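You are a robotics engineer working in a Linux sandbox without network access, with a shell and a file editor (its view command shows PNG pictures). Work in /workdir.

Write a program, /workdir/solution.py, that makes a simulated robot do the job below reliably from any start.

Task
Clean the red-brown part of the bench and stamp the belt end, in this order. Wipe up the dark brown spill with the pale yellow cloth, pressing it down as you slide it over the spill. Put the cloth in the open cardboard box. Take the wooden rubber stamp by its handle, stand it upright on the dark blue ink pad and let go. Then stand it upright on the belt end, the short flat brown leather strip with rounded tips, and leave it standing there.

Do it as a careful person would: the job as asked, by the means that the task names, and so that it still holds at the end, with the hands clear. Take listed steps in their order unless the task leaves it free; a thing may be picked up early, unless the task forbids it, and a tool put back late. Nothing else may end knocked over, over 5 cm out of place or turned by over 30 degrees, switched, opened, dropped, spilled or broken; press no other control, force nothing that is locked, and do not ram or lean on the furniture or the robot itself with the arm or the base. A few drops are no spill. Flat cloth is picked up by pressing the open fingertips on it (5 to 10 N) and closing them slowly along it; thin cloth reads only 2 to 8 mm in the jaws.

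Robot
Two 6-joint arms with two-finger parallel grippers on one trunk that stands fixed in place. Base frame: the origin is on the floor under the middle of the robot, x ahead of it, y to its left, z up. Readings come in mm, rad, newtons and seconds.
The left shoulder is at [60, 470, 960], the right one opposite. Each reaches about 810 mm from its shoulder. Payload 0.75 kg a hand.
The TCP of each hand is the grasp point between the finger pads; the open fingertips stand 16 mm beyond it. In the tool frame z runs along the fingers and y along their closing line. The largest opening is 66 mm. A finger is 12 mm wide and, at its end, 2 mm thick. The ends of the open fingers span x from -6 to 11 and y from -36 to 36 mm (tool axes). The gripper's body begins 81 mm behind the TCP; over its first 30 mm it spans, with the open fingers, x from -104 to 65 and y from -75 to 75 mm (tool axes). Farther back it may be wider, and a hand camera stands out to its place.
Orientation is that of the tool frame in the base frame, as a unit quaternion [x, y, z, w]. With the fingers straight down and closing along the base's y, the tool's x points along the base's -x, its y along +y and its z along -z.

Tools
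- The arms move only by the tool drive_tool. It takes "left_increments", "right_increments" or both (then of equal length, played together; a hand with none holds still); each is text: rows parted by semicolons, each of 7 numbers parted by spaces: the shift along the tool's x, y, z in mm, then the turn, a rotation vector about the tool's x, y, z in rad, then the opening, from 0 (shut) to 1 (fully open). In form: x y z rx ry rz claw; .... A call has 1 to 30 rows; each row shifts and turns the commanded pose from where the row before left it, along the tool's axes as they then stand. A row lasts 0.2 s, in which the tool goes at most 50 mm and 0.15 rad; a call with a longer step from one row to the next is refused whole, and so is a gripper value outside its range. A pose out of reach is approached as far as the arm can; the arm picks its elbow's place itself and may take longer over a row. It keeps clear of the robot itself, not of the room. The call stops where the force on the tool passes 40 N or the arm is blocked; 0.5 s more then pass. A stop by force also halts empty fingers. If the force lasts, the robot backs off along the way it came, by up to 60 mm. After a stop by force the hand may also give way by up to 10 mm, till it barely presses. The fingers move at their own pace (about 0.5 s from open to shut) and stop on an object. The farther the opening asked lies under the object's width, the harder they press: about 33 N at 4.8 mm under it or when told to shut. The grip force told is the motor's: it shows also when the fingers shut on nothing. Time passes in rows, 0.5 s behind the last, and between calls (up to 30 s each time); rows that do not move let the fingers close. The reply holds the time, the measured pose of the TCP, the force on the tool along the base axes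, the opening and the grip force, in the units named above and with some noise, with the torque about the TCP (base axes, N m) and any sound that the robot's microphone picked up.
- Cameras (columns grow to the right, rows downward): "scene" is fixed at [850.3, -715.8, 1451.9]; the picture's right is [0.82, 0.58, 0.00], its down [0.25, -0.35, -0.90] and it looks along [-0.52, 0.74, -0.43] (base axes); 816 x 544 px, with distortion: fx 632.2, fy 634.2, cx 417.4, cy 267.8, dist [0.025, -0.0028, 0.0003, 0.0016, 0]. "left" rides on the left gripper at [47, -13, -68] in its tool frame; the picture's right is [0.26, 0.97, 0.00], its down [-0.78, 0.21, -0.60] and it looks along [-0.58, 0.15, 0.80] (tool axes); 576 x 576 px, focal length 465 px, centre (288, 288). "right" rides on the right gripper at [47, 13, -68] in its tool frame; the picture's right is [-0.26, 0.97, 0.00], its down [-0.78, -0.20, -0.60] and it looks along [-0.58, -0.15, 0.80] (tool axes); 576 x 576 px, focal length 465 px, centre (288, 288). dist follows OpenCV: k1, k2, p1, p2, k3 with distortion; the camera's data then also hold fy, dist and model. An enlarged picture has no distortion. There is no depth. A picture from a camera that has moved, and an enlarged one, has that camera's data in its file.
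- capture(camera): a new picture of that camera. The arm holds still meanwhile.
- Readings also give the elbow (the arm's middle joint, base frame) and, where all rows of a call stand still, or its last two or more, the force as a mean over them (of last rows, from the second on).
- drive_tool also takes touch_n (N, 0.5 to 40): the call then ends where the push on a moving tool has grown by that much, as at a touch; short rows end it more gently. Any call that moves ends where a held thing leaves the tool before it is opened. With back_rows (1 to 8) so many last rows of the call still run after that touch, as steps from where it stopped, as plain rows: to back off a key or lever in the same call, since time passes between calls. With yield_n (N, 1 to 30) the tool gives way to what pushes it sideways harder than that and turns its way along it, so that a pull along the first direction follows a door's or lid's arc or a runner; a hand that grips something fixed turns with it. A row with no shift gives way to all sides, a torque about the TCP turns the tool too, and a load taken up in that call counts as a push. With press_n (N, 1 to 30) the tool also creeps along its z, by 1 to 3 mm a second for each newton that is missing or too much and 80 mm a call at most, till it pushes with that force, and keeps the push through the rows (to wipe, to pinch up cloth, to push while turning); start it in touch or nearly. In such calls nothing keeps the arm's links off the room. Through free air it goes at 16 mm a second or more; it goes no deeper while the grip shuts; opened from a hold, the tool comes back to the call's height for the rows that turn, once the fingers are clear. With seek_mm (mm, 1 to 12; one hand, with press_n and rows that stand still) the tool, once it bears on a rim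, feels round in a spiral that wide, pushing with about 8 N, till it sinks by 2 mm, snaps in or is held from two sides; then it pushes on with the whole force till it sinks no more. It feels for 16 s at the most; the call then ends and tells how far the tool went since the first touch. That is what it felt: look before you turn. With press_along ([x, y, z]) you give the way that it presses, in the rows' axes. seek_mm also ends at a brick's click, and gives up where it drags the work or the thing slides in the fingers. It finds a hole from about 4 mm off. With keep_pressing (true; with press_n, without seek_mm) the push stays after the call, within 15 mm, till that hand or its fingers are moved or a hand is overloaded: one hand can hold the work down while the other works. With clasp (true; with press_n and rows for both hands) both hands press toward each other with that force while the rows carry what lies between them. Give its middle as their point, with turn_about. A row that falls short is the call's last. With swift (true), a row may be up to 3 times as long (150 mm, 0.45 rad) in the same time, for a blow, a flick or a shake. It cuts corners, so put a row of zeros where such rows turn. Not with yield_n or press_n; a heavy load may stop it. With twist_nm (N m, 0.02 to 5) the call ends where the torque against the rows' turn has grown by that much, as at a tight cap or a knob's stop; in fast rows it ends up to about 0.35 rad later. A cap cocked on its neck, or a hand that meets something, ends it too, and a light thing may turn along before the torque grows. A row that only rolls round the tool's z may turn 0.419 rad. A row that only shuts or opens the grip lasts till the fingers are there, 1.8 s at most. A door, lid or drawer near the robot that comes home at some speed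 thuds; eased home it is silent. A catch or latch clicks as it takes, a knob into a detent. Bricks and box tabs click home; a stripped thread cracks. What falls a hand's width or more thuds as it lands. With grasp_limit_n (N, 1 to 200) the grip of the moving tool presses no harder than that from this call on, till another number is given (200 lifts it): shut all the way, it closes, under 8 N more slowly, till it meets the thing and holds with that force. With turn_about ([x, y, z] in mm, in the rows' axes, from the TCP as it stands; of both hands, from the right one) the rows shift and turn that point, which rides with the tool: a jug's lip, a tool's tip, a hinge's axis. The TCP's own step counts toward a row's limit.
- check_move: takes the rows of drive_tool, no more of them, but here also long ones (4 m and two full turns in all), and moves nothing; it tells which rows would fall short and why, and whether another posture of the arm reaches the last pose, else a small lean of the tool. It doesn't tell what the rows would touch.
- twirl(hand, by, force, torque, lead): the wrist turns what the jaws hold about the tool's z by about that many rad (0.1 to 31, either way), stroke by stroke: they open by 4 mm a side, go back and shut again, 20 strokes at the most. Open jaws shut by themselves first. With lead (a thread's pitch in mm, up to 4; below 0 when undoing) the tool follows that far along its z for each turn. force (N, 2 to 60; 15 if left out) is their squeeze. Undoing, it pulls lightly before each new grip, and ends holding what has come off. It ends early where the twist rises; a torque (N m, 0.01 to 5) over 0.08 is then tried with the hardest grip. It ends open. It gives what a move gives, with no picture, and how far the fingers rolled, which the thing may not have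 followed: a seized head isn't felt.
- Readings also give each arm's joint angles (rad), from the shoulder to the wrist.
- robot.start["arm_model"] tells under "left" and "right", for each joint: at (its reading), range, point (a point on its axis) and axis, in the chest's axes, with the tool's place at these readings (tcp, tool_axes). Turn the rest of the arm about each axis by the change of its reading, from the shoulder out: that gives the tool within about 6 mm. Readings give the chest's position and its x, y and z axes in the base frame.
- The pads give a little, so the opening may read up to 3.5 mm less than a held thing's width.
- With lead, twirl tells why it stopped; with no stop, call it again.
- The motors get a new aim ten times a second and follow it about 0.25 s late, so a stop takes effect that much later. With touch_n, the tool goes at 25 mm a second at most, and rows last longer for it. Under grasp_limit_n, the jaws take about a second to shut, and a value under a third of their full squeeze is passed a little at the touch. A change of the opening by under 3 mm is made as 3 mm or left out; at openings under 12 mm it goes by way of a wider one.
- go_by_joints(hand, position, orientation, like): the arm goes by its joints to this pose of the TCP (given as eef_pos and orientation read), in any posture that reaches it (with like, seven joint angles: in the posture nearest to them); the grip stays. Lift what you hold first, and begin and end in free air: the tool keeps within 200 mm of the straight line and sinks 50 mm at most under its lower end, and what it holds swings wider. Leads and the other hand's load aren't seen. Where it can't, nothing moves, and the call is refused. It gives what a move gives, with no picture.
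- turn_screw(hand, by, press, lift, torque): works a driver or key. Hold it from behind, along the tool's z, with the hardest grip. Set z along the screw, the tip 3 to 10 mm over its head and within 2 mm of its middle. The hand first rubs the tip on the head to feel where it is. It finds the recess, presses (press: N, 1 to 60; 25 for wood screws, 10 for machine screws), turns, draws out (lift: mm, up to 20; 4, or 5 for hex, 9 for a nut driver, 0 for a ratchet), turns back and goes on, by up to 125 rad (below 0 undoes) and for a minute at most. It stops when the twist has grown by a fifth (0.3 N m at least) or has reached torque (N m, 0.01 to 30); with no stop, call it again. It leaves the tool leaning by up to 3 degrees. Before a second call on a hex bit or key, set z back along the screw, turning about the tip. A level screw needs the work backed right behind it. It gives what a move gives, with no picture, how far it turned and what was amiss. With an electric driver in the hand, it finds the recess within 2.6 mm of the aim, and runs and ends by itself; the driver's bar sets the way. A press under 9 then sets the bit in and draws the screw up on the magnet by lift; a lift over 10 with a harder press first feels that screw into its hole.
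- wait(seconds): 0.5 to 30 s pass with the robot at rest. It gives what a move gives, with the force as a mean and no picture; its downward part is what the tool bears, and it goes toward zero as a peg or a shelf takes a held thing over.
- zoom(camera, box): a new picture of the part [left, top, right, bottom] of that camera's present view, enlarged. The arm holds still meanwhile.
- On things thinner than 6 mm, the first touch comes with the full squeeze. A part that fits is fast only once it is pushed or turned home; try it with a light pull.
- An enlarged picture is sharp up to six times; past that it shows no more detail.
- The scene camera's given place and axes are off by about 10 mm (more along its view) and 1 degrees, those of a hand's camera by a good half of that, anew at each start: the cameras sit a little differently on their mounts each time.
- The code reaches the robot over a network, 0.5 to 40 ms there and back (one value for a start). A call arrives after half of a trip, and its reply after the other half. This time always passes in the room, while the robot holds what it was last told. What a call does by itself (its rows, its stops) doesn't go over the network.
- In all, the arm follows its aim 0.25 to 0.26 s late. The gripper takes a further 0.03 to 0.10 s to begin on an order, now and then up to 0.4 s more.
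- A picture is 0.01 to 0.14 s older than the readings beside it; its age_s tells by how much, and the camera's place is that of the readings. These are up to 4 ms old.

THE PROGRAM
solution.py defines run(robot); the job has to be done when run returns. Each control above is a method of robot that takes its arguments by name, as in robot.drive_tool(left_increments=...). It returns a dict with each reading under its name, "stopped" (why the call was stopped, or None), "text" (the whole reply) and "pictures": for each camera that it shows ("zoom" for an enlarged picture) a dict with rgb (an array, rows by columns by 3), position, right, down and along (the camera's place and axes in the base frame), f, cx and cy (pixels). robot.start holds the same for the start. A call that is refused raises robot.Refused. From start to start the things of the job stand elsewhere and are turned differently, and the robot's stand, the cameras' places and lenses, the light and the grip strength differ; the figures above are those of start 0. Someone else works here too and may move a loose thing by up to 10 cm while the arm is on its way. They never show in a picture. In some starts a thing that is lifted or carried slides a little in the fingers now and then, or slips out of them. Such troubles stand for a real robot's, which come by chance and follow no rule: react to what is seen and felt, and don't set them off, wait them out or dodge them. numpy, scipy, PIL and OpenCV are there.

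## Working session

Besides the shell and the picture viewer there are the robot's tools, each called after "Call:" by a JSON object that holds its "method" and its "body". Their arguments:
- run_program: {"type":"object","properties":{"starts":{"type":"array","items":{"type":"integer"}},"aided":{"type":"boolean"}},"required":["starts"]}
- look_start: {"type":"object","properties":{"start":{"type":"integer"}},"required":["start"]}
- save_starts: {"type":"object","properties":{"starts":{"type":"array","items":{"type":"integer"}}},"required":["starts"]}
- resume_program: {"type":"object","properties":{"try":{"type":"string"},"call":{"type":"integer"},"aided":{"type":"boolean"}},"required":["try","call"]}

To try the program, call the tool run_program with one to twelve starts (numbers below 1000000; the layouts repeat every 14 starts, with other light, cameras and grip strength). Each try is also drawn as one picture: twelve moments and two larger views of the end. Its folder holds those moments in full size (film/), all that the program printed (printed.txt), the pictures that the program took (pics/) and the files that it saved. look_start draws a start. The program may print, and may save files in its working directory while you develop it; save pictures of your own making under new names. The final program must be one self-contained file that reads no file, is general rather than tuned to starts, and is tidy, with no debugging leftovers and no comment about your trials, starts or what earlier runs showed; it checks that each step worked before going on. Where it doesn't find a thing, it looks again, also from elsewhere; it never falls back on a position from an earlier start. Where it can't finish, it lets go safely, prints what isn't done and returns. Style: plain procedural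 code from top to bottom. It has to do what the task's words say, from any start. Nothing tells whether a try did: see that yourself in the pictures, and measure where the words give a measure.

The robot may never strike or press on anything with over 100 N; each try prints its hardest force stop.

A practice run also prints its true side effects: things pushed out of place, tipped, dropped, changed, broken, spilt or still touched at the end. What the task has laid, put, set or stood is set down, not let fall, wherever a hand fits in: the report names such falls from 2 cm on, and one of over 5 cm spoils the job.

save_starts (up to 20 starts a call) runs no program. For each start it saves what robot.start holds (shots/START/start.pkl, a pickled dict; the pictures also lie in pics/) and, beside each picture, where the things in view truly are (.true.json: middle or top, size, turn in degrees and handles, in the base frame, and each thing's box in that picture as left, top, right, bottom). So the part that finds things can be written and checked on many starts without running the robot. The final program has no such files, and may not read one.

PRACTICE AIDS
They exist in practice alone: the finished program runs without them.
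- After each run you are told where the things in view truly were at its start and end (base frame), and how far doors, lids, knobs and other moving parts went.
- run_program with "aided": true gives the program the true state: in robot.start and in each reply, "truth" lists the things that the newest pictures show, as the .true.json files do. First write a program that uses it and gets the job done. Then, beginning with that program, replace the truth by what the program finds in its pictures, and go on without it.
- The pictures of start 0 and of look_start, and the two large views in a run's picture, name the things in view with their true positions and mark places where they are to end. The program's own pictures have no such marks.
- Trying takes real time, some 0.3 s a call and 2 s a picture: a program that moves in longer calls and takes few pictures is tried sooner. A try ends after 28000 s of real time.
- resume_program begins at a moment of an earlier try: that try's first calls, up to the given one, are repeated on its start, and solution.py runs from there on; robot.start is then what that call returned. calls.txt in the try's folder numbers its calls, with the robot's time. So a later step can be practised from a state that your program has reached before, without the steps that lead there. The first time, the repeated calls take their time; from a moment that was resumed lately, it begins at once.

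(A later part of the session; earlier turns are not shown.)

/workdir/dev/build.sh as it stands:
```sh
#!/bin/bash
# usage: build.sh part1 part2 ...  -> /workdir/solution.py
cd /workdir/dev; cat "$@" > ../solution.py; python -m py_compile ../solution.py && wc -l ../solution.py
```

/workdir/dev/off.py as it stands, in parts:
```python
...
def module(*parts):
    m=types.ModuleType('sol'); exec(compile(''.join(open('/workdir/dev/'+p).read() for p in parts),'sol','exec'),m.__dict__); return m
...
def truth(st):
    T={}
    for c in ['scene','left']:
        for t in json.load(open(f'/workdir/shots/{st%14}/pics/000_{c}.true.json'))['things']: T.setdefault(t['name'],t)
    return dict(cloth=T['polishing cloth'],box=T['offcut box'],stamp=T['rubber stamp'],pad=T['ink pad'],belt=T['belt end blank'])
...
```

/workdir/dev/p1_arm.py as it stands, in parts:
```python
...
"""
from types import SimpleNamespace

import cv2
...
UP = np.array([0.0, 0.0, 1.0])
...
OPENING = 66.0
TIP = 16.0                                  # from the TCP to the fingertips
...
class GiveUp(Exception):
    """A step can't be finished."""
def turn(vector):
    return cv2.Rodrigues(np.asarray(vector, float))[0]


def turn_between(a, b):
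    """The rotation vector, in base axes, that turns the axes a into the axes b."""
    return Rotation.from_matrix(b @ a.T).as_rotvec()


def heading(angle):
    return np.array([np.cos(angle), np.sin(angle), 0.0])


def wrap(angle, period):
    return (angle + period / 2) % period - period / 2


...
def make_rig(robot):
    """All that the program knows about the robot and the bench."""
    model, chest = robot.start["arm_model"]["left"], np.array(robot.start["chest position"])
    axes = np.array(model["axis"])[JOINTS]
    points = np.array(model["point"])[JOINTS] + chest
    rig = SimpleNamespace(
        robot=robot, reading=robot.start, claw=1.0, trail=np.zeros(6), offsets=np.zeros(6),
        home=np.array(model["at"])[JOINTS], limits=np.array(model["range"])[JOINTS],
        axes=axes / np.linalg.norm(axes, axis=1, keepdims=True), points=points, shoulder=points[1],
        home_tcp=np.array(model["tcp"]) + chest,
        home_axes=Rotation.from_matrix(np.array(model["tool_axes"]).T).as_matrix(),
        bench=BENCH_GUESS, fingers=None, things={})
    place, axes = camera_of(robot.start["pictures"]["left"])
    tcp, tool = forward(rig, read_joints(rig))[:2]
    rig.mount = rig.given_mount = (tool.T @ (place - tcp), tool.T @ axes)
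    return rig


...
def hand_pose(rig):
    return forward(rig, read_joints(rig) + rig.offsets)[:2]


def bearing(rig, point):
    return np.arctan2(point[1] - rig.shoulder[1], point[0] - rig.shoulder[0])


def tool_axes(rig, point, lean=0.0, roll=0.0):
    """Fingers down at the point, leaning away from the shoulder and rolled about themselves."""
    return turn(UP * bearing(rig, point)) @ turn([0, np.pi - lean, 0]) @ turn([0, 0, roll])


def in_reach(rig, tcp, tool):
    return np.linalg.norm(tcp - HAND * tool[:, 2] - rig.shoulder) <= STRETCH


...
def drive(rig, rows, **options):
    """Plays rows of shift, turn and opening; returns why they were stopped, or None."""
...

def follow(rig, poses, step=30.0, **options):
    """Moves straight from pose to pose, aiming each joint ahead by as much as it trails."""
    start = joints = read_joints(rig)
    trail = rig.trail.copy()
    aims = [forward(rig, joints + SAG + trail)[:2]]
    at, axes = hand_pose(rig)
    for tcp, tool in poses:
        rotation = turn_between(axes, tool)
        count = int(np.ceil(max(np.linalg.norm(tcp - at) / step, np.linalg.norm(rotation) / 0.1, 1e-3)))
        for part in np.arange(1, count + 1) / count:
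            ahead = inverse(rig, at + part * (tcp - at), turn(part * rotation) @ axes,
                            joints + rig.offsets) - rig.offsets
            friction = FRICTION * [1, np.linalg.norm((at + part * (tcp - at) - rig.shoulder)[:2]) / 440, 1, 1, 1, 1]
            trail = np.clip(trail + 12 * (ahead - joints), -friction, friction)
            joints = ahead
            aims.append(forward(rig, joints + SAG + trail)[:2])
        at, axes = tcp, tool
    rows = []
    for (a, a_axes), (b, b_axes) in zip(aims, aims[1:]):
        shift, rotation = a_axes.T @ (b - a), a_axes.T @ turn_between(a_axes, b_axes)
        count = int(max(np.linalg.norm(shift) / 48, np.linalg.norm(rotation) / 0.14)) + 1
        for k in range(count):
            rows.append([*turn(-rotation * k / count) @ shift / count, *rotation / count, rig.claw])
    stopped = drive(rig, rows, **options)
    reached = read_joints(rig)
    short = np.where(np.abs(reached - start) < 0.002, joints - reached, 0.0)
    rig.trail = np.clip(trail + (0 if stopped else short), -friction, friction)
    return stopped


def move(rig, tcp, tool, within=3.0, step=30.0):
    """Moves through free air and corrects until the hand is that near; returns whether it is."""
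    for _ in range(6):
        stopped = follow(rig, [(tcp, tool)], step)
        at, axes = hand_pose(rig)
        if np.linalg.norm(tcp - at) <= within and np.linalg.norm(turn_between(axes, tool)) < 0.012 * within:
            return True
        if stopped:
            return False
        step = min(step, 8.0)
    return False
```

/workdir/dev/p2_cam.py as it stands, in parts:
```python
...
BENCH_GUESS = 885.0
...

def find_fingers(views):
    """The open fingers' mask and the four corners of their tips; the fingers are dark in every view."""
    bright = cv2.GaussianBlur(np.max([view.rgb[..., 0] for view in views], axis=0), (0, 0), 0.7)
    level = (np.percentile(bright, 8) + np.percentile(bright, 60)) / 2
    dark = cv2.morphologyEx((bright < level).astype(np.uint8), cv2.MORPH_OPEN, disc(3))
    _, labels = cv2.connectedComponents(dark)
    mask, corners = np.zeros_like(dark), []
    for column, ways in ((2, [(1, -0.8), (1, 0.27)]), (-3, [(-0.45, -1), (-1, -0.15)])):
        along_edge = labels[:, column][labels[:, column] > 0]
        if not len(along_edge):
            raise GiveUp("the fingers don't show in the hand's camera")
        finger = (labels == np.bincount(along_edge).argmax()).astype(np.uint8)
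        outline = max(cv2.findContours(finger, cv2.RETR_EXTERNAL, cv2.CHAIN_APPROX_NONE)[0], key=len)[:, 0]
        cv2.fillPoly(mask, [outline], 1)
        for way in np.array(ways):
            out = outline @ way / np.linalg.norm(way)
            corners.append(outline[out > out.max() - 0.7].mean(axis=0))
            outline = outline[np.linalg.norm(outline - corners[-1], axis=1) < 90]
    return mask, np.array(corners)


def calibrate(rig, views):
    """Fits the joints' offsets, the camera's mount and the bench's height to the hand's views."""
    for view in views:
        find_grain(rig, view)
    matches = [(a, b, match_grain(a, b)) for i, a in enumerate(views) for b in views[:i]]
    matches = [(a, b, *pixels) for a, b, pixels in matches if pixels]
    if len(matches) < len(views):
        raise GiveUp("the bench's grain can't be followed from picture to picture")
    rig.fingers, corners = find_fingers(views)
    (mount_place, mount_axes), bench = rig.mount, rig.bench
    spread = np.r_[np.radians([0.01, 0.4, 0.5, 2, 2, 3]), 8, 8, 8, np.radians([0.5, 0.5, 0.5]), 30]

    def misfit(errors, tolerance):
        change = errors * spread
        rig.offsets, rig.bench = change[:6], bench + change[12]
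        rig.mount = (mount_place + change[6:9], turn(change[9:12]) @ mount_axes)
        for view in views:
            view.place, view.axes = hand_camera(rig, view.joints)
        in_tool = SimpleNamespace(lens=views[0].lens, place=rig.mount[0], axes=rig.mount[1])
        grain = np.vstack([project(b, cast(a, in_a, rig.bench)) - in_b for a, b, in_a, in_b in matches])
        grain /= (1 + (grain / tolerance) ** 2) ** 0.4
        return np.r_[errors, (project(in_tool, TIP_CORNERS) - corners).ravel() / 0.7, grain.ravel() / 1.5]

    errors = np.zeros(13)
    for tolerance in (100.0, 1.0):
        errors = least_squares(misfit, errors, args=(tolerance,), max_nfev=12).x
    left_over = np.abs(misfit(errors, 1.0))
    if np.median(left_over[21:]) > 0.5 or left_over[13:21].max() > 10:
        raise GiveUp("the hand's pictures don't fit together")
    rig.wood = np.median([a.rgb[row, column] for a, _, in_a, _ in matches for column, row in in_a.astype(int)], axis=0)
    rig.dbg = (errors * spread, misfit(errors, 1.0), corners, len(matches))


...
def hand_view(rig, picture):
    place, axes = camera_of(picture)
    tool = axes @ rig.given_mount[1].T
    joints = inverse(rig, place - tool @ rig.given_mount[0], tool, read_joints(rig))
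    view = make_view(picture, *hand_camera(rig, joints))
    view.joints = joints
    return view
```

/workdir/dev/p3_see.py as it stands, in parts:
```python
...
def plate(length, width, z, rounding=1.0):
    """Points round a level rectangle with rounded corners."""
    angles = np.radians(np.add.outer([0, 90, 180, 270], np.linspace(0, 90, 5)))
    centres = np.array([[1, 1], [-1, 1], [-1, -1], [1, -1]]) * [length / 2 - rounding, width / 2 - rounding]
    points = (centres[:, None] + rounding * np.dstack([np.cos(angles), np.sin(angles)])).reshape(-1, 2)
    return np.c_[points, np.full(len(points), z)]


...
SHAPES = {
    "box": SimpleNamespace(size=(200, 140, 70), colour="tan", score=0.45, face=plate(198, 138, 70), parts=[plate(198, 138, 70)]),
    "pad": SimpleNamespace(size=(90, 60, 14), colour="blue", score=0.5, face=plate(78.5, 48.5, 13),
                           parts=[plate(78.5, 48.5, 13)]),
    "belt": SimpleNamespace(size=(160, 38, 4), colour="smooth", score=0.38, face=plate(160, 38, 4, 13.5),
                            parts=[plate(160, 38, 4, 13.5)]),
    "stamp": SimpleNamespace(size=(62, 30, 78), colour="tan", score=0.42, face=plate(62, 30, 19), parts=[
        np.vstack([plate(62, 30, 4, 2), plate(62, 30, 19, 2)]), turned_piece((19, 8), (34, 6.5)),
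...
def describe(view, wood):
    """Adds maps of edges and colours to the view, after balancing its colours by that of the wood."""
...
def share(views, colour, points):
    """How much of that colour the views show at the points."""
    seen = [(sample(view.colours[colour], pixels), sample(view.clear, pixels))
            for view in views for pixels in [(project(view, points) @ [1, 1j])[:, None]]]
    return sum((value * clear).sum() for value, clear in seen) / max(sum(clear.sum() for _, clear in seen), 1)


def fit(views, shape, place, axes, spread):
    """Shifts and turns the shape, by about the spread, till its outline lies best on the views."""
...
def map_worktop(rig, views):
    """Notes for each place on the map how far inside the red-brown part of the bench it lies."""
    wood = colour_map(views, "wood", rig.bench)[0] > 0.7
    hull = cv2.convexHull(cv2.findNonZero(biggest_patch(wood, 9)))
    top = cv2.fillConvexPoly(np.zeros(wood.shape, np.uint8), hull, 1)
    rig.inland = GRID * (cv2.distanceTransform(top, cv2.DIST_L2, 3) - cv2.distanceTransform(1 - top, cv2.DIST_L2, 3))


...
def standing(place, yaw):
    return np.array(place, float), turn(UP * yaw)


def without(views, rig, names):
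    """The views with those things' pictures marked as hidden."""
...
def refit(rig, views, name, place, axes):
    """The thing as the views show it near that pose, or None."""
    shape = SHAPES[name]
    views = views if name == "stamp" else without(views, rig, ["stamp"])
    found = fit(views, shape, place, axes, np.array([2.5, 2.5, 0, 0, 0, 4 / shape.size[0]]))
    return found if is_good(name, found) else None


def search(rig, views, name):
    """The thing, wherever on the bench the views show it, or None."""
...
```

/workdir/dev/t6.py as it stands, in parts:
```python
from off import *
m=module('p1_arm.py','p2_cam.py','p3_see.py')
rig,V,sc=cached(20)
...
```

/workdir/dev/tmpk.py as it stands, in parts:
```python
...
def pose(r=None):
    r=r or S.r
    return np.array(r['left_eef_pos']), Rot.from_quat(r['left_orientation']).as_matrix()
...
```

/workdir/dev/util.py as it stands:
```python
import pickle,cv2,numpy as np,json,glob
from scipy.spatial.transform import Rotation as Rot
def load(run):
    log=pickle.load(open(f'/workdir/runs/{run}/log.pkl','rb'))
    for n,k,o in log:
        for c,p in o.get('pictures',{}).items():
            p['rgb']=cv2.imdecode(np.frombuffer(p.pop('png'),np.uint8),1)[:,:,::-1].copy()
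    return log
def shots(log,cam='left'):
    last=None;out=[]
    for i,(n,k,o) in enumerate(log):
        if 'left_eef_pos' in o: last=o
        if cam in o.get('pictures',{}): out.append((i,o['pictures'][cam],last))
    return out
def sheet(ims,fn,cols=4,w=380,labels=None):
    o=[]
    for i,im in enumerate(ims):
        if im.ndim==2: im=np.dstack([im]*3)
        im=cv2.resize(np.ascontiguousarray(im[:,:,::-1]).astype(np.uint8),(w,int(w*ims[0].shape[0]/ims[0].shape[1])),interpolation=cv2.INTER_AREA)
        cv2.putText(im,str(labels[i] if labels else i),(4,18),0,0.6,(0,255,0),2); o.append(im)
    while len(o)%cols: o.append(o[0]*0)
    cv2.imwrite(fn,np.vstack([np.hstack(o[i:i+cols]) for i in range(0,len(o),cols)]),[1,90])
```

View /workdir/dev/a.jpg

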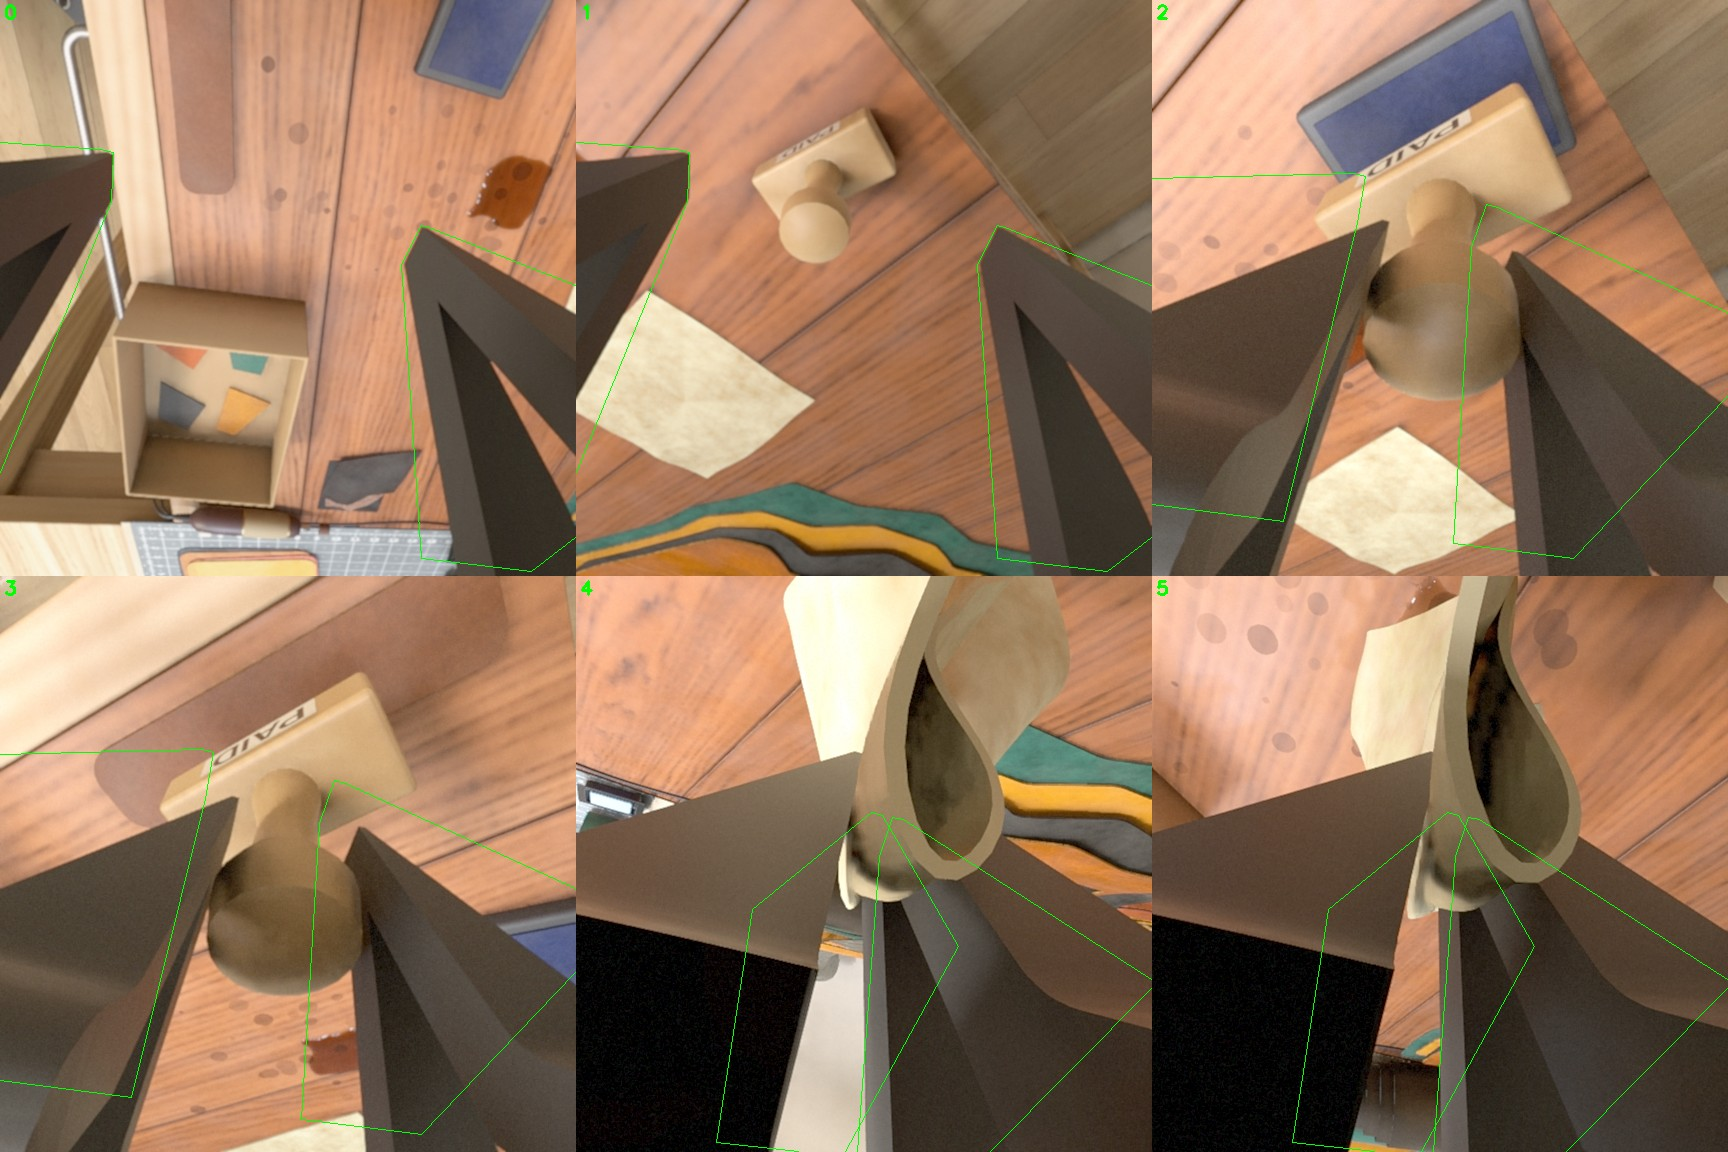

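```bash
cd /workdir/dev && cp p1_arm.py p1_arm.v1 && cp p2_cam.py p2_cam.v1 && cp p3_see.py p3_see.v1 && python - <<'E'
import re
s=open('p1_arm.py').read()
s=s.replace("from types import SimpleNamespace\n","from itertools import product\nfrom types import SimpleNamespace\n")
s=s.replace("bench=BENCH_GUESS, fingers=None, things={})","bench=BENCH_GUESS, wood=None, scene=None, held=None, things={})")
s=s.replace('''def follow(rig, poses''','''def work_claw(rig, openings, **options):
    return drive(rig, [[0] * 6 + [opening] for opening in openings], **options)


def pressing(rig, force):
    """The options of a call that presses straight down."""
    tool = Rotation.from_quat(rig.reading["left_orientation"]).as_matrix()
    return {"press_n": force, "press_along": (tool.T @ -UP).tolist()}


def follow(rig, poses''')
open('p1_arm.py','w').write(s)

s=open('p2_cam.py').read()
s=s.replace('''def find_fingers(views):
    """The open fingers' mask and the four corners of their tips; the fingers are dark in every view."""''','''def find_fingertips(views):
    """The four corners of the open fingers' tips; the fingers are dark in every view."""''')
s=s.replace("    mask, corners = np.zeros_like(dark), []\n","    corners = []\n")
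s=s.replace("        cv2.fillPoly(mask, [outline], 1)\n","")
s=s.replace("    return mask, np.array(corners)","    return np.array(corners)")
s=s.replace('''        if not len(along_edge):
            raise GiveUp("the fingers don't show in the hand's camera")
''','''        if not len(along_edge):
            return None
''')
s=s.replace('''    if len(matches) < len(views):
        raise GiveUp("the bench's grain can't be followed from picture to picture")
    rig.fingers, corners = find_fingers(views)
    (mount_place, mount_axes), bench = rig.mount, rig.bench
''','''    corners = find_fingertips(views)
    if len(matches) < 8 or corners is None:
        return False
    mount_place, mount_axes = rig.given_mount
''')
s=s.replace("change[:6], bench + change[12]","change[:6], BENCH_GUESS + change[12]")
s=s.replace('''        raise GiveUp("the hand's pictures don't fit together")
''','''        rig.offsets, rig.bench, rig.mount = np.zeros(6), BENCH_GUESS, rig.given_mount
        return False
''')
s=s.replace("    rig.dbg = (errors * spread, misfit(errors, 1.0), corners, len(matches))\n","    return True\n")
s=s.replace('''to the hand's views."""''','''to the views; returns whether they fit."""''')
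s=s.replace("    view.joints = joints\n","    view.joints, view.width = joints, rig.reading[\"left_width\"]\n")
open('p2_cam.py','w').write(s)

s=open('p3_see.py').read()
s=s.replace('colour="tan", score=0.45','colour="tan", score=0.5').replace('colour="blue", score=0.5','colour="blue", score=0.7').replace('colour="tan", score=0.42','colour="tan", score=0.5')
open('p3_see.py','w').write(s)
E
cat > p4_look.py <<'E'
# ---------------------------------------------------------------- keeping clear

CLEAR = 115.0                               # how high over the bench the hand travels
CLOTH_CLEAR = 190.0                         # the same with the cloth hanging from it


def block(*limits):
    """Points all through a block with these limits in x, y and z."""
    steps = [np.linspace(low, high, int(np.ceil((high - low) / 10)) + 1) for low, high in limits]
    return np.stack(np.meshgrid(*steps), axis=-1).reshape(-1, 3)


def finger(width, side):
    z = np.linspace(-65, TIP, 10)
    slices = zip(z, np.interp(z, [-40, TIP], [25, 5.5]), np.interp(z, [-65, TIP], [28, 2.5]))
    return np.vstack([block((3 - wide, 3 + wide), (width / 2, width / 2 + thick), (z, z))
                      for z, wide, thick in slices]) * [1, side, 1]


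FINGERTIP = np.array([3.0, 0.0, TIP])
BODY = np.vstack([block((-20, 20), (-75, 75), (-90, -65)), block((35, 62), (-26, 0), (-90, -58)),
                  block((-104, 65), (-25, 25), (-116, -81)), block((-45, 45), (-45, 45), (-200, -116))[::3]])


def hand_points(width):
    return np.vstack([finger(width, 1), finger(width, -1), BODY])


def gap_to(rig, names, points):
    """How near the points come to these things; the box is hollow."""
    gap = np.inf
    for name in set(names) & set(rig.things):
        local = (points - rig.things[name].place) @ rig.things[name].axes
        for length, width, height in [(62, 30, 20), (28, 28, 78)] if name == "stamp" else [SHAPES[name].size]:
            out = np.abs(local[:, :2]) - [length / 2, width / 2]
            aside = np.hypot(*np.maximum(out, 0).T) + (np.maximum(-out.max(axis=1), 0) if name == "box" else 0)
            gap = min(gap, np.hypot(aside, np.maximum(local[:, 2] - height, 0)).min())
    return gap


def posture(rig, tips, width, rolls=(0,), margin=22.0):
    """The plainest axes of the tool in which the fingertips reach all the points with the hand clear of
    the things: their cost, the gap that is left, and the axes."""
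    hand, best = hand_points(width), (np.inf, -np.inf, None)
    for lean, swing, roll in product(range(0, 66, 3), (0, -15, 15, -30, 30, -45, 45), rolls):
        cost = 0.3 * lean + 0.12 * abs(swing) + 0.08 * abs(roll)
        if cost >= best[0]:
            continue
        tool = turn(UP * np.radians(swing)) @ tool_axes(rig, np.mean(tips, axis=0), *np.radians([lean, roll]))
        tcps = np.array(tips) - tool @ FINGERTIP
        if all(in_reach(rig, tcp, tool) for tcp in tcps):
            gap = min(gap_to(rig, ["stamp", "box", "pad"], (tcps[:, None] + hand @ tool.T).reshape(-1, 3)),
                      tcps[:, 2].min() + (BODY @ tool[2]).min() - rig.bench)
            best = min(best, (cost + 2 * max(margin - gap, 0), gap, tool), key=lambda option: option[0])
    return best


def lifted(rig, tcp, tool, height):
    """The pose over this one in which all of the hand is that high over the bench; it leans as the reach asks."""
    tip, hand, outward = tcp + tool @ FINGERTIP, hand_points(OPENING), heading(bearing(rig, tcp))
    for lean, back in [(lean, 0) for lean in range(0, 31, 2)] + [(30, back) for back in range(10, 300, 10)]:
        axes = turn(np.cross(outward, UP) * np.radians(lean)) @ tool
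        at = tip - axes @ FINGERTIP - back * outward
        at[2] = max(at[2], rig.bench + height - (hand @ axes[2]).min())
        if in_reach(rig, at, axes):
            return at, axes
    raise GiveUp("a place is out of reach")


def go(rig, poses, step=30.0):
    """Moves through free air; the joints' friction alone can stop a call, so a stop is tried again slowly."""
    if follow(rig, poses, step):
        rig.reading = rig.robot.wait(seconds=0.5)
        at = hand_pose(rig)[0]
        nearest = int(np.argmin([np.linalg.norm(tcp - at) for tcp, _ in poses]))
        if follow(rig, poses[nearest:], min(step, 10.0)):
            raise GiveUp("the arm is held up on its way")


def rise(rig, height=CLEAR, step=20.0):
    go(rig, [lifted(rig, *hand_pose(rig), height)], step)


def travel(rig, tcp, tool, height=CLEAR):
    """Goes up and across, till the hand is over the pose."""
    go(rig, [lifted(rig, *hand_pose(rig), height), lifted(rig, tcp, tool, height)])


# ---------------------------------------------------------------- looking

# Bearing from the shoulder, distance from it, height over the bench, lean and roll; angles in degrees.
TOUR = np.array([(-28, 290, 295, 0, 0), (-52, 300, 275, 0, -10), (-47, 430, 245, 0, 10), (-45, 520, 225, 25, 0),
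                 (-35, 440, 215, 0, 50), (-18, 430, 235, -5, 0), (-30, 400, 205, 0, -35)])
TOUR_SHIFTS = [(0, 0, 0, 0, 0), (12, 20, 0, 10, -15), (-10, -10, -10, 4, 20)]
OPEN_PIXEL, CORNER_PIXEL = (290, 200), (85, 90)   # free in the picture with the hand open, and with it full


def snap(rig):
    rig.reading = rig.robot.wait(seconds=0.5)
    return hand_view(rig, rig.robot.capture(camera="left")["pictures"]["left"])


def look(rig):
    return describe(snap(rig), rig.wood)


def tour_pose(rig, stop):
    tcp = rig.shoulder * [1, 1, 0] + stop[1] * heading(np.radians(stop[0])) + UP * (rig.bench + stop[2])
    return tcp, tool_axes(rig, tcp, *np.radians(stop[3:]))


def survey(rig, names):
    """Looks the bench over, and again from other places while one of these things is missing."""
    earlier = [] if rig.wood is not None else [hand_view(rig, rig.robot.start["pictures"]["left"])]
    missing = list(names)
    for shift in TOUR_SHIFTS:
        views = []
        for stop in TOUR + shift:
            travel(rig, *tour_pose(rig, stop))
            views.append(snap(rig))
        if rig.wood is None:
            earlier += views
            if not calibrate(rig, earlier):
                continue
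            views = [describe(view, rig.wood) for view in earlier]
            map_worktop(rig, views)
        else:
            views = [describe(view, rig.wood) for view in views]
        for name in list(missing):
            rig.things.pop(name, None)
            found = search(rig, views, name)
            if found:
                rig.things[name] = found
                missing.remove(name)
        if not missing:
            return
    raise GiveUp(f"not found: {', '.join(missing)}")


def look_at(rig, point, distance, pixel=OPEN_PIXEL, roll=0.0, height=CLEAR):
    """A view that has the point at that pixel, from about that far."""
    picture = rig.robot.start["pictures"]["left"]
    ray = rig.mount[1] @ [pixel[0] - picture["cx"], pixel[1] - picture["cy"], picture["f"]]
    hand = hand_points(OPENING)
    for lean in np.radians(np.arange(0, 60, 2)):
        tool = tool_axes(rig, point, lean, roll)
        along = tool @ ray / np.linalg.norm(ray)
        tcp = point - tool @ rig.mount[0] - distance * along
        tcp += along / along[2] * max(0, rig.bench + height - tcp[2] - (hand @ tool[2]).min())
        if in_reach(rig, tcp, tool):
            break
    travel(rig, tcp, tool, height)
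    return look(rig)


def recognise(rig, view, name):
    """The thing in this view, where it was last seen or elsewhere, or None."""
    last = rig.things[name]
    return name in SHAPES and refit(rig, [view], name, last.place, last.axes) or search(rig, [view], name)


def locate(rig, name):
    """Looks at the thing from near by, till it is seen where it was seen before."""
    for attempt in range(5):
        last = rig.things[name]
        distance = {"box": 340, "belt": 290, "cloth": 280}.get(name, 250)
        found = recognise(rig, look_at(rig, last.place, distance, roll=(0, 0.4, -0.4)[attempt % 3]), name)
        if not found:
            survey(rig, [name])
            continue
        rig.things[name] = found
        if np.linalg.norm(found.place - last.place) < 12:
            return found
    raise GiveUp(f"the {name} can't be made out")
E
cat > p5_job.py <<'E'
# ---------------------------------------------------------------- the cloth

PINCH_FORCE, WIPE_FORCE = 7.0, 8.0
LANE = 16.0                                 # between two strokes of the cloth


def holds_cloth(rig):
    return rig.claw == 0 and 1.0 < rig.reading["left_width"] < 15.0


def let_go(rig, opening=1.0):
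    work_claw(rig, np.linspace(rig.reading["left_width"] / OPENING + 0.08, opening, 5).clip(0, 1))
    rig.held = None


def pick_cloth(rig):
    """Pinches the cloth near its middle and lifts it."""
    for _ in range(5):
        if rig.claw < 1:
            let_go(rig)
        cloth = locate(rig, "cloth")
        options = []
        for nearer in (0, 12, 24, 36):
            tip = cloth.place - nearer * heading(bearing(rig, cloth.place)) + 2 * UP
            cost, gap, tool = posture(rig, [tip, tip + 30 * UP], OPENING)
            options.append((cost + 0.25 * nearer, gap, tip, tool))
        _, gap, tip, tool = min(options, key=lambda option: option[0])
        note("pinch", gap, tip, tool)
        if gap < 5:
            raise GiveUp("there is no room for the hand at the cloth")
        tcp = tip - tool @ FINGERTIP
        travel(rig, tcp, tool)
        go(rig, [(tcp + 40 * UP, tool)], 20)
        move(rig, tcp + 25 * UP, tool, within=5)
        under = share([look(rig)], "yellow", tip + plate(40, 40, 0, 20))
        note("under", under)
        if under < 0.6:
            continue
        follow(rig, [(tcp + 3 * UP, tool)], 6)
        work_claw(rig, [1] * 12, **pressing(rig, PINCH_FORCE))
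        note("pressed", hand_pose(rig)[0] - tcp)
        work_claw(rig, [*np.linspace(0.95, 0, 15), 0, 0, 0], **pressing(rig, PINCH_FORCE))
        note("pinched", hand_pose(rig)[0] - tcp)
        spy(rig, tip)
        rise(rig, CLOTH_CLEAR, 15)
        if holds_cloth(rig):
            return
    raise GiveUp("the cloth can't be picked up")


def wipe(rig, places, angle):
    """Presses the cloth down and slides it over the places, in strokes side by side at that angle."""
    along, across = heading(angle), heading(angle + np.pi / 2)
    ahead, aside = places @ along, places @ across
    count = int(np.ptp(aside) / LANE) + 2
    path = []
    for k, lane in enumerate(np.linspace(aside.min(), aside.max(), count)):
        near = ahead[np.abs(aside - lane) <= max(LANE, np.abs(aside - lane).min())]
        ends = [near.min() - 14, near.max() + 14][::1 if k % 2 else -1]
        path += [end * along + lane * across + UP * (rig.bench + 3) for end in ends]
    _, gap, tool = posture(rig, path, 3.0, rolls=(0, -30, 30, -60, 60, -90, 90))
    note("wipe", gap, len(path), tool)
    if gap < 5:
        raise GiveUp("there is no room for the hand at the spill")
    tcps = path - tool @ FINGERTIP
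    travel(rig, tcps[0], tool, CLOTH_CLEAR)
    go(rig, [(tcps[0] + 25 * UP, tool)], 20)
    follow(rig, [(tcps[0] + 5 * UP, tool)], 6)
    if holds_cloth(rig):
        work_claw(rig, [0] * 10, **pressing(rig, WIPE_FORCE))
    for first in range(1, len(tcps), 4):
        if not holds_cloth(rig):
            break
        level = UP * (hand_pose(rig)[0][2] - tcps[0][2])
        note("level", level[2])
        follow(rig, [(tcp + level, tool) for tcp in tcps[first:first + 4]], 10, **pressing(rig, WIPE_FORCE))
        note("stroke", hand_pose(rig)[0] - tcps[first:first + 4][-1])
        spy(rig, tcps[0])
    rise(rig, CLOTH_CLEAR)


def wipe_up(rig):
    spill = locate(rig, "spill")
    for k in range(2):
        if not holds_cloth(rig):
            pick_cloth(rig)
        wipe(rig, spill.places, bearing(rig, spill.place) + k * np.pi / 2)
        look_at(rig, spill.place, 330, CORNER_PIXEL, height=CLOTH_CLEAR)
        spy(rig, spill.place, 70)


def plan_drop(rig, box):
    """The pose in which the fingers are as deep in the box, and as near its middle, as the hand allows."""
    options = []
    for nearer, height in product((0, 12, 24), (50, 62, 74, 86, 98)):
        tip = box.place - nearer * heading(bearing(rig, box.place)) + height * UP
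        cost, gap, tool = posture(rig, [tip], 36.0, margin=18.0)
        options.append((cost + 0.5 * nearer + 0.5 * height, gap, tip, tool))
    _, gap, tip, tool = min(options, key=lambda option: option[0])
    note("drop", gap, tip - box.place, tool)
    if gap < 5:
        raise GiveUp("the box is out of reach")
    return tip - tool @ FINGERTIP, tool


def stow_cloth(rig):
    for _ in range(1):
        if not holds_cloth(rig):
            pick_cloth(rig)
        box = rig.things["box"]
        tcp, tool = plan_drop(rig, box)
        travel(rig, tcp, tool, CLOTH_CLEAR)
        spy(rig, box.place + 70 * UP, 170)
        go(rig, [(tcp + 12 * UP, tool)], 12)
        move(rig, tcp, tool, within=6, step=5)
        note("down", hand_pose(rig)[0] - tcp)
        spy(rig, box.place + 70 * UP, 170)
        let_go(rig, 0.55)
        rise(rig, CLEAR + 30)
        let_go(rig)
        look_at(rig, box.place, 340)
        spy(rig, box.place + 70 * UP, 170)


# ---------------------------------------------------------------- the stamp

GRIP = np.array([2.5, 0.0, 0.0])            # where the handle lies between the fingers
GRIP_HEIGHT = 56.0                          # over the stamp's sole
CARRY = 30.0                                # the sole's height over the bench on the way
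SET_FORCE = 4.0
TOPS = {"pad": 13.0, "belt": 4.0}
SLACK = {"pad": (9.0, 9.0, 0.3), "belt": (20.0, 4.5, 0.15)}   # along, across and in turn


def yaw_of(axes):
    return np.arctan2(axes[1, 0], axes[0, 0])


def roll_of(rig, tcp, tool):
    return wrap(bearing(rig, tcp) + np.pi - yaw_of(tool), 2 * np.pi)


def holds_stamp(rig):
    return rig.claw == 0 and 20.0 < rig.reading["left_width"] < 31.0


def stands_on(rig, name):
    stamp, target = rig.things["stamp"], rig.things[name]
    off = [*((stamp.place - target.place) @ target.axes)[:2], wrap(yaw_of(stamp.axes) - yaw_of(target.axes), np.pi)]
    note("off " + name, np.array(off), stamp.score, target.score)
    return np.all(np.abs(off) <= SLACK[name])


def goal_on(rig, name):
    return rig.things[name].place + TOPS[name] * UP, yaw_of(rig.things[name].axes)


def hand_for(rig, held, place, yaw):
    """The hand's pose in which the stamp that it holds so stands at the place, turned either way round."""
    poses = []
    for flip in (0, np.pi):
        tool = turn(UP * (yaw + flip)) @ held[1].T
        poses.append((place - tool @ held[0], tool))
    return min(poses, key=lambda pose: abs(roll_of(rig, *pose)) + 9 * (not in_reach(rig, pose[0] + CARRY * UP, pose[1])))


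def plan_grip(rig, stamp, name):
    """The tool's axes for taking the stamp, such that it can be stood on that thing."""
    options, hand = [], hand_points(OPENING)
    for lean, roll in product(np.radians(np.arange(0, 45, 2)), np.radians(np.arange(-90, 91, 10))):
        tool = tool_axes(rig, stamp.place, lean, roll)
        tcp = stamp.place + GRIP_HEIGHT * UP - tool @ GRIP
        there = hand_for(rig, (tool.T @ (stamp.place - tcp), tool.T @ stamp.axes), *goal_on(rig, name))
        if all(in_reach(rig, at + 35 * UP, axes) for at, axes in [(tcp, tool), there]):
            gap = min(gap_to(rig, ["box"], at + hand @ axes.T) for at, axes in [(tcp, tool), there])
            skew = wrap(yaw_of(tool) + np.pi / 2 - yaw_of(stamp.axes), np.pi)
            cost = 6 * lean + 2 * skew ** 2 + 0.5 * roll ** 2 + 0.5 * roll_of(rig, *there) ** 2 + 0.2 * max(20 - gap, 0)
            options.append((cost, tool, np.degrees([lean, roll, skew, roll_of(rig, *there)])))
    if not options:
        raise GiveUp("the stamp is out of reach")
    note("grip plan", min(options, key=lambda option: option[0])[2])
    return min(options, key=lambda option: option[0])[1]


def take_stamp(rig, name):
    """Grips the stamp's handle; returns whether it did."""
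    stamp = rig.things["stamp"]
    tool = plan_grip(rig, stamp, name)
    travel(rig, stamp.place + (GRIP_HEIGHT + 60) * UP, tool, stamp.place[2] - rig.bench + 100)
    for above in (50, 12):
        found = refit(rig, [look(rig)], "stamp", stamp.place, stamp.axes)
        if not found:
            return False
        note("stamp at", above, found.place - stamp.place, found.score, found.seen)
        stamp = rig.things["stamp"] = found
        grip = stamp.place + GRIP_HEIGHT * UP - tool @ GRIP
        move(rig, grip + (20 if above == 50 else 0) * UP, tool, within=4 if above == 50 else 2, step=12)
    note("at grip", hand_pose(rig)[0] - grip)
    work_claw(rig, [0.7, 0.55, 0.45, 0, 0])
    note("gripped", hand_pose(rig)[0] - grip)
    if not holds_stamp(rig):
        let_go(rig)
        return False
    tcp, tool = hand_pose(rig)
    rig.held = (tool.T @ (stamp.place - tcp) * [1, 0, 1] if False else tool.T @ (stamp.place - tcp), tool.T @ stamp.axes)
    return True


def see_held(rig):
    """A new view, and from it how the stamp lies in the fingers."""
    view = look(rig)
    tcp, tool = hand_pose(rig)
    found = fit([view], SHAPES["stamp"], tcp + tool @ rig.held[0], tool @ rig.held[1],
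                np.array([1.5, 1.5, 2.5, 0.04, 0.04, 0.06]))
    note("held", tool.T @ (found.place - tcp) - rig.held[0], np.degrees(turn_between(tool @ rig.held[1], found.axes)),
         found.score, found.seen)
    if found.score > 0.4:
        rig.held = (tool.T @ (found.place - tcp), tool.T @ found.axes)
    rig.things["stamp"].place, rig.things["stamp"].axes = tcp + tool @ rig.held[0], tool @ rig.held[1]
    return view


def carry(rig, place, yaw):
    """Carries the stamp low over the bench till it hangs over the place."""
    tcp, tool = hand_pose(rig)
    sole = tcp + tool @ rig.held[0]
    there, axes = hand_for(rig, rig.held, place, yaw)
    height = rig.bench + CARRY
    if gap_to(rig, ["box"], np.linspace(sole, place, 30)) < 45:
        height += SHAPES["box"].size[2] - 10
    start, end = tcp + UP * (height - sole[2]), there + UP * (height - place[2])
    half = (start + end) / 2
    half_roll = (roll_of(rig, end, axes) - roll_of(rig, start, tool)) / 2
    go(rig, [(start, tool)], 8)
    halfway = turn(UP * (bearing(rig, half) - bearing(rig, start) - half_roll)) @ tool
    go(rig, [(half, halfway), (end, axes)], 18)


def set_down(rig, place, yaw):
    tcp, tool = hand_for(rig, rig.held, place, yaw)
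    follow(rig, [(tcp, tool)], 3)
    note("touch", hand_pose(rig)[0] - tcp)
    work_claw(rig, [0] * 8, **pressing(rig, SET_FORCE))
    note("set", hand_pose(rig)[0] - tcp)
    tcp, tool = hand_pose(rig)
    rig.things["stamp"].place, rig.things["stamp"].axes = standing(place, yaw_of(tool @ rig.held[1]))
    spy(rig, place + 30 * UP, 70)
    let_go(rig)
    note("opened", hand_pose(rig)[0] - tcp)
    go(rig, [lifted(rig, tcp, tool, place[2] - rig.bench + 100)], 12)


def stand_stamp_on(rig, name):
    for _ in range(3):
        locate(rig, "stamp")
        locate(rig, name)
        if stands_on(rig, name):
            return
        if not take_stamp(rig, name):
            continue
        carry(rig, *goal_on(rig, name))
        for above in (16, 10):
            view = see_held(rig)
            last = rig.things[name]
            found = fit(without([view], rig, ["stamp"]), SHAPES[name], last.place, last.axes, np.array([2, 2, 0, 0, 0, 0.02]))
            note("target", found.place - last.place, found.score, found.seen)
            tcp, tool = hand_for(rig, rig.held, *goal_on(rig, name))
            move(rig, tcp + above * UP, tool, within=2, step=8)
            note("hover", hand_pose(rig)[0] - tcp)
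        set_down(rig, *goal_on(rig, name))
    raise GiveUp(f"the stamp doesn't stand on the {name}")


# ---------------------------------------------------------------- the job

def run(robot):
    rig = make_rig(robot)
    survey(rig, ["stamp", "box", "pad", "belt", "cloth", "spill"])
    note("survey", rig.bench, *[thing.place for thing in rig.things.values()])
    wipe_up(rig)
    stow_cloth(rig)
    stand_stamp_on(rig, "pad")
    stand_stamp_on(rig, "belt")
    travel(rig, *tour_pose(rig, TOUR[0]))
E
cat > logwrap.py <<'E'

# ---- development wrapper (not part of the final program) ----
import pickle as _pk, copy as _copy
_R = []
def note(tag, *values):
    r = _R[0]; o = [e[2] for e in r.log if 'left_width' in e[2]][-1]
    def f(v):
        if isinstance(v, np.ndarray) and v.shape == (3, 3):
            return 'lean %.0f yaw %.0f' % (np.degrees(np.arccos(-v[2, 2])), np.degrees(np.arctan2(-v[1, 0], -v[0, 0])))
        return np.round(v, 2).tolist() if isinstance(v, (np.ndarray, float, np.floating)) else v
    print('#%d t%.0f' % (len(r.log) - 1, o['time']), tag, *[f(v) for v in values], '| w', o['left_width'], o['left_finger_force'], 'F', o['left_wrist_force'], o.get('stopped') or '')
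def spy(rig, p, half=130):
    c = rig.robot.start['pictures']['scene']; d = np.array(p) - c['position']; z = d @ c['along']
    u = c['cx'] + c['f'] * (d @ c['right']) / z; v = c['cy'] + c['f'] * (d @ c['down']) / z; h = half * c['f'] / z
    u = np.clip(u, 1.5 * h, 816 - 1.5 * h); v = np.clip(v, h, 544 - h)
    rig.robot.zoom(camera='scene', box=[int(u - 1.5 * h), int(v - h), int(u + 1.5 * h), int(v + h)])
class _Log:
    def __init__(s, r):
        s._r = r; s.start = r.start; s.Refused = r.Refused; s.log = [('start', {}, s._pack(r.start))]; s.states = {}
    def _pack(s, out):
        o = dict(out)
        o['pictures'] = {}
        for c, p in (out.get('pictures') or {}).items():
            q = dict(p); q['png'] = cv2.imencode('.png', np.ascontiguousarray(q.pop('rgb')[:, :, ::-1]))[1].tobytes(); o['pictures'][c] = q
        return o
    def __getattr__(s, n):
        f = getattr(s._r, n)
        def g(**k):
            out = f(**k); s.log.append((n, k, s._pack(out)))
            if out.get('stopped'): print('#%d STOPPED' % (len(s.log) - 1), out['stopped'][:150], out.get('left_wrist_force'))
            if n in ('capture', 'zoom') and _RIG:
                s.states[len(s.log) - 1] = _pk.dumps({a: b for a, b in vars(_RIG[0]).items() if a not in ('robot', 'reading', 'inland', 'scene')})
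            return out
        return g
_run = run; _make_rig = make_rig; _RIG = []
def make_rig(robot):
    _RIG.append(_make_rig(robot)); return _RIG[-1]
def run(robot):
    r = _Log(robot); _R[:] = [r]; _RIG.clear()
    try:
        _run(r)
    finally:
        _pk.dump(r.log, open('log.pkl', 'wb')); _pk.dump((r.states, getattr(_RIG[0], 'inland', None)), open('states.pkl', 'wb'))
E
./build.sh p1_arm.py p2_cam.py p3_see.py p4_look.py p5_job.py logwrap.py
cat > t7.py <<'E'
# offline planning check on cached surveys
from off import *
m=module('p1_arm.py','p2_cam.py','p3_see.py','p4_look.py','p5_job.py')
from types import SimpleNamespace as NS
def note(tag,*v):
    f=lambda v:'lean %.0f yaw %.0f'%(np.degrees(np.arccos(-v[2,2])),np.degrees(np.arctan2(-v[1,0],-v[0,0]))) if isinstance(v,np.ndarray) and v.shape==(3,3) else np.round(v,0)
    print('  ',tag,*map(f,v))
m.note=note
L=load('009_start15')
for s in range(14):
    rig=m.make_rig(NS(start=L[0][2])); T=truth(s); t=time.time()
    for n in m.SHAPES: rig.things[n]=NS(place=np.r_[T[n]['centre'][:2],885.],axes=m.turn([0,0,np.radians(T[n]['yaw'])]))
    c=np.r_[T['cloth']['centre'][:2],885.]; print(s)
    o=[]
    for nearer in (0,12,24,36):
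        tip=c-nearer*m.heading(m.bearing(rig,c))+2*m.UP; cost,gap,tool=m.posture(rig,[tip,tip+30*m.UP],66.); o.append((cost+.25*nearer,gap,nearer,tool))
    note('pinch',*min(o,key=lambda a:a[0]))
    sp=c+[-168,-39,3]; path=sp+m.plate(84,84,0,30)[::2]
    note('wipe',*m.posture(rig,path,3.,rolls=(0,-30,30,-60,60,-90,90)))
    m.plan_drop(rig,rig.things['box'])
    m.plan_grip(rig,rig.things['stamp'],'pad'); rig.things['stamp']=NS(place=rig.things['pad'].place+13*m.UP,axes=rig.things['pad'].axes); m.plan_grip(rig,rig.things['stamp'],'belt')
    print('   %.1fs'%(time.time()-t))
E
python t7.py
```

```text
1087 ../solution.py
0
   pinch 15.0 22.0 12 lean 39 yaw -20
   wipe 24.0 17.0 lean 18 yaw 62
   drop 20.0 [ 0.  0. 74.] lean 42 yaw -47
   grip plan [ 0. 60. 20.  5.]
   grip plan [ 0. 10. 15. 67.]
   2.1s
1
   pinch 11.0 36.0 0 lean 30 yaw -3
   wipe 6.0 23.0 lean 3 yaw 32
   drop 29.0 [ 0.  0. 50.] lean 21 yaw -50
   grip plan [  0.  40.  -4. -54.]
   grip plan [  0. -30. -28. -70.]
   0.4s
2
   pinch 9.0 37.0 0 lean 30 yaw -18
   wipe 3.0 22.0 lean 3 yaw -58
   drop 23.0 [ 0.  0. 50.] lean 24 yaw -48
   grip plan [  0. -50. -25. -31.]
   grip plan [  0. -30. -26. -72.]
   0.4s
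3
   pinch 37.0 12.0 12 lean 33 yaw -48
   wipe 23.0 18.0 lean 30 yaw 17
   drop 24.0 [ 0.  0. 62.] lean 36 yaw -45
   grip plan [  0. -60. -25. -51.]
   grip plan [  0. -50. -26. -72.]
   2.5s
4
   pinch 9.0 37.0 0 lean 30 yaw -18
   wipe 3.0 24.0 lean 3 yaw -58
   drop 19.0 [ 0.  0. 50.] lean 33 yaw -63
   grip plan [  0. -40.  10.  72.]
   grip plan [ 0. 50. 32. 49.]
   0.4s
5
   pinch 9.0 37.0 0 lean 30 yaw -18
   wipe 1.0 50.0 lean 3 yaw -28
   drop 23.0 [-16.  18.  74.] lean 45 yaw -48
   grip plan [  0. -40. -23. -68.]
   grip plan [ 0. 60. 29. 52.]
   0.4s
6
   pinch 9.0 37.0 0 lean 30 yaw -18
   wipe 7.0 22.0 lean 3 yaw -88
   drop 21.0 [ 0.  0. 74.] lean 42 yaw -50
   grip plan [  0. -30. -13. -50.]
   grip plan [  0. -40. -23. -75.]
   0.5s
7
   pinch 14.0 26.0 0 lean 36 yaw 12
   wipe 28.0 13.0 lean 6 yaw 62
   drop 20.0 [ 0.  0. 50.] lean 27 yaw -47
   grip plan [  0. -20. -14. -39.]
   grip plan [  0. -30. -23. -75.]
   2.9s
8
   pinch 9.0 37.0 0 lean 30 yaw -18
   wipe 9.0 20.0 lean 3 yaw -43
   drop 19.0 [ 0.  0. 62.] lean 36 yaw -46
   grip plan [  0. -40. -13.  -2.]
   grip plan [  0. -30.  15.  67.]
   0.6s
9
   pinch 9.0 37.0 0 lean 30 yaw -18
   wipe 9.0 19.0 lean 3 yaw -43
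   drop 18.0 [ 0.  0. 50.] lean 33 yaw -47
   grip plan [ 0. 30. 30. 69.]
   grip plan [  0. -50. -30. -68.]
   0.6s
10
   pinch 23.0 16.0 0 lean 30 yaw -3
   wipe 5.0 25.0 lean 3 yaw -73
   drop 25.0 [ 0.  0. 50.] lean 27 yaw -50
   grip plan [  4. -30.  -7. -19.]
   grip plan [  0. -30.   4.  77.]
   0.6s
11
   pinch 9.0 37.0 0 lean 30 yaw -18
   wipe 11.0 22.0 lean 3 yaw 77
   drop 17.0 [ 0.  0. 62.] lean 42 yaw -45
   grip plan [  0.  30.   1. -27.]
   grip plan [  0. -40.  14.  67.]
   0.9s
12
   pinch 15.0 22.0 12 lean 39 yaw -20
   wipe 4.0 27.0 lean 15 yaw -29
   drop 23.0 [ 0.  0. 86.] lean 57 yaw -44
   grip plan [ 0. 30. 21. 62.]
   grip plan [ 0. 60. 23. 59.]
   0.4s
13
   pinch 15.0 22.0 12 lean 39 yaw -20
   wipe 48.0 0.0 lean 15 yaw -29
   drop 20.0 [ 0.  0. 74.] lean 42 yaw -45
   grip plan [  0.  20.  -4. -65.]
   grip plan [  0. -40. -29. -68.]
   2.4s
```

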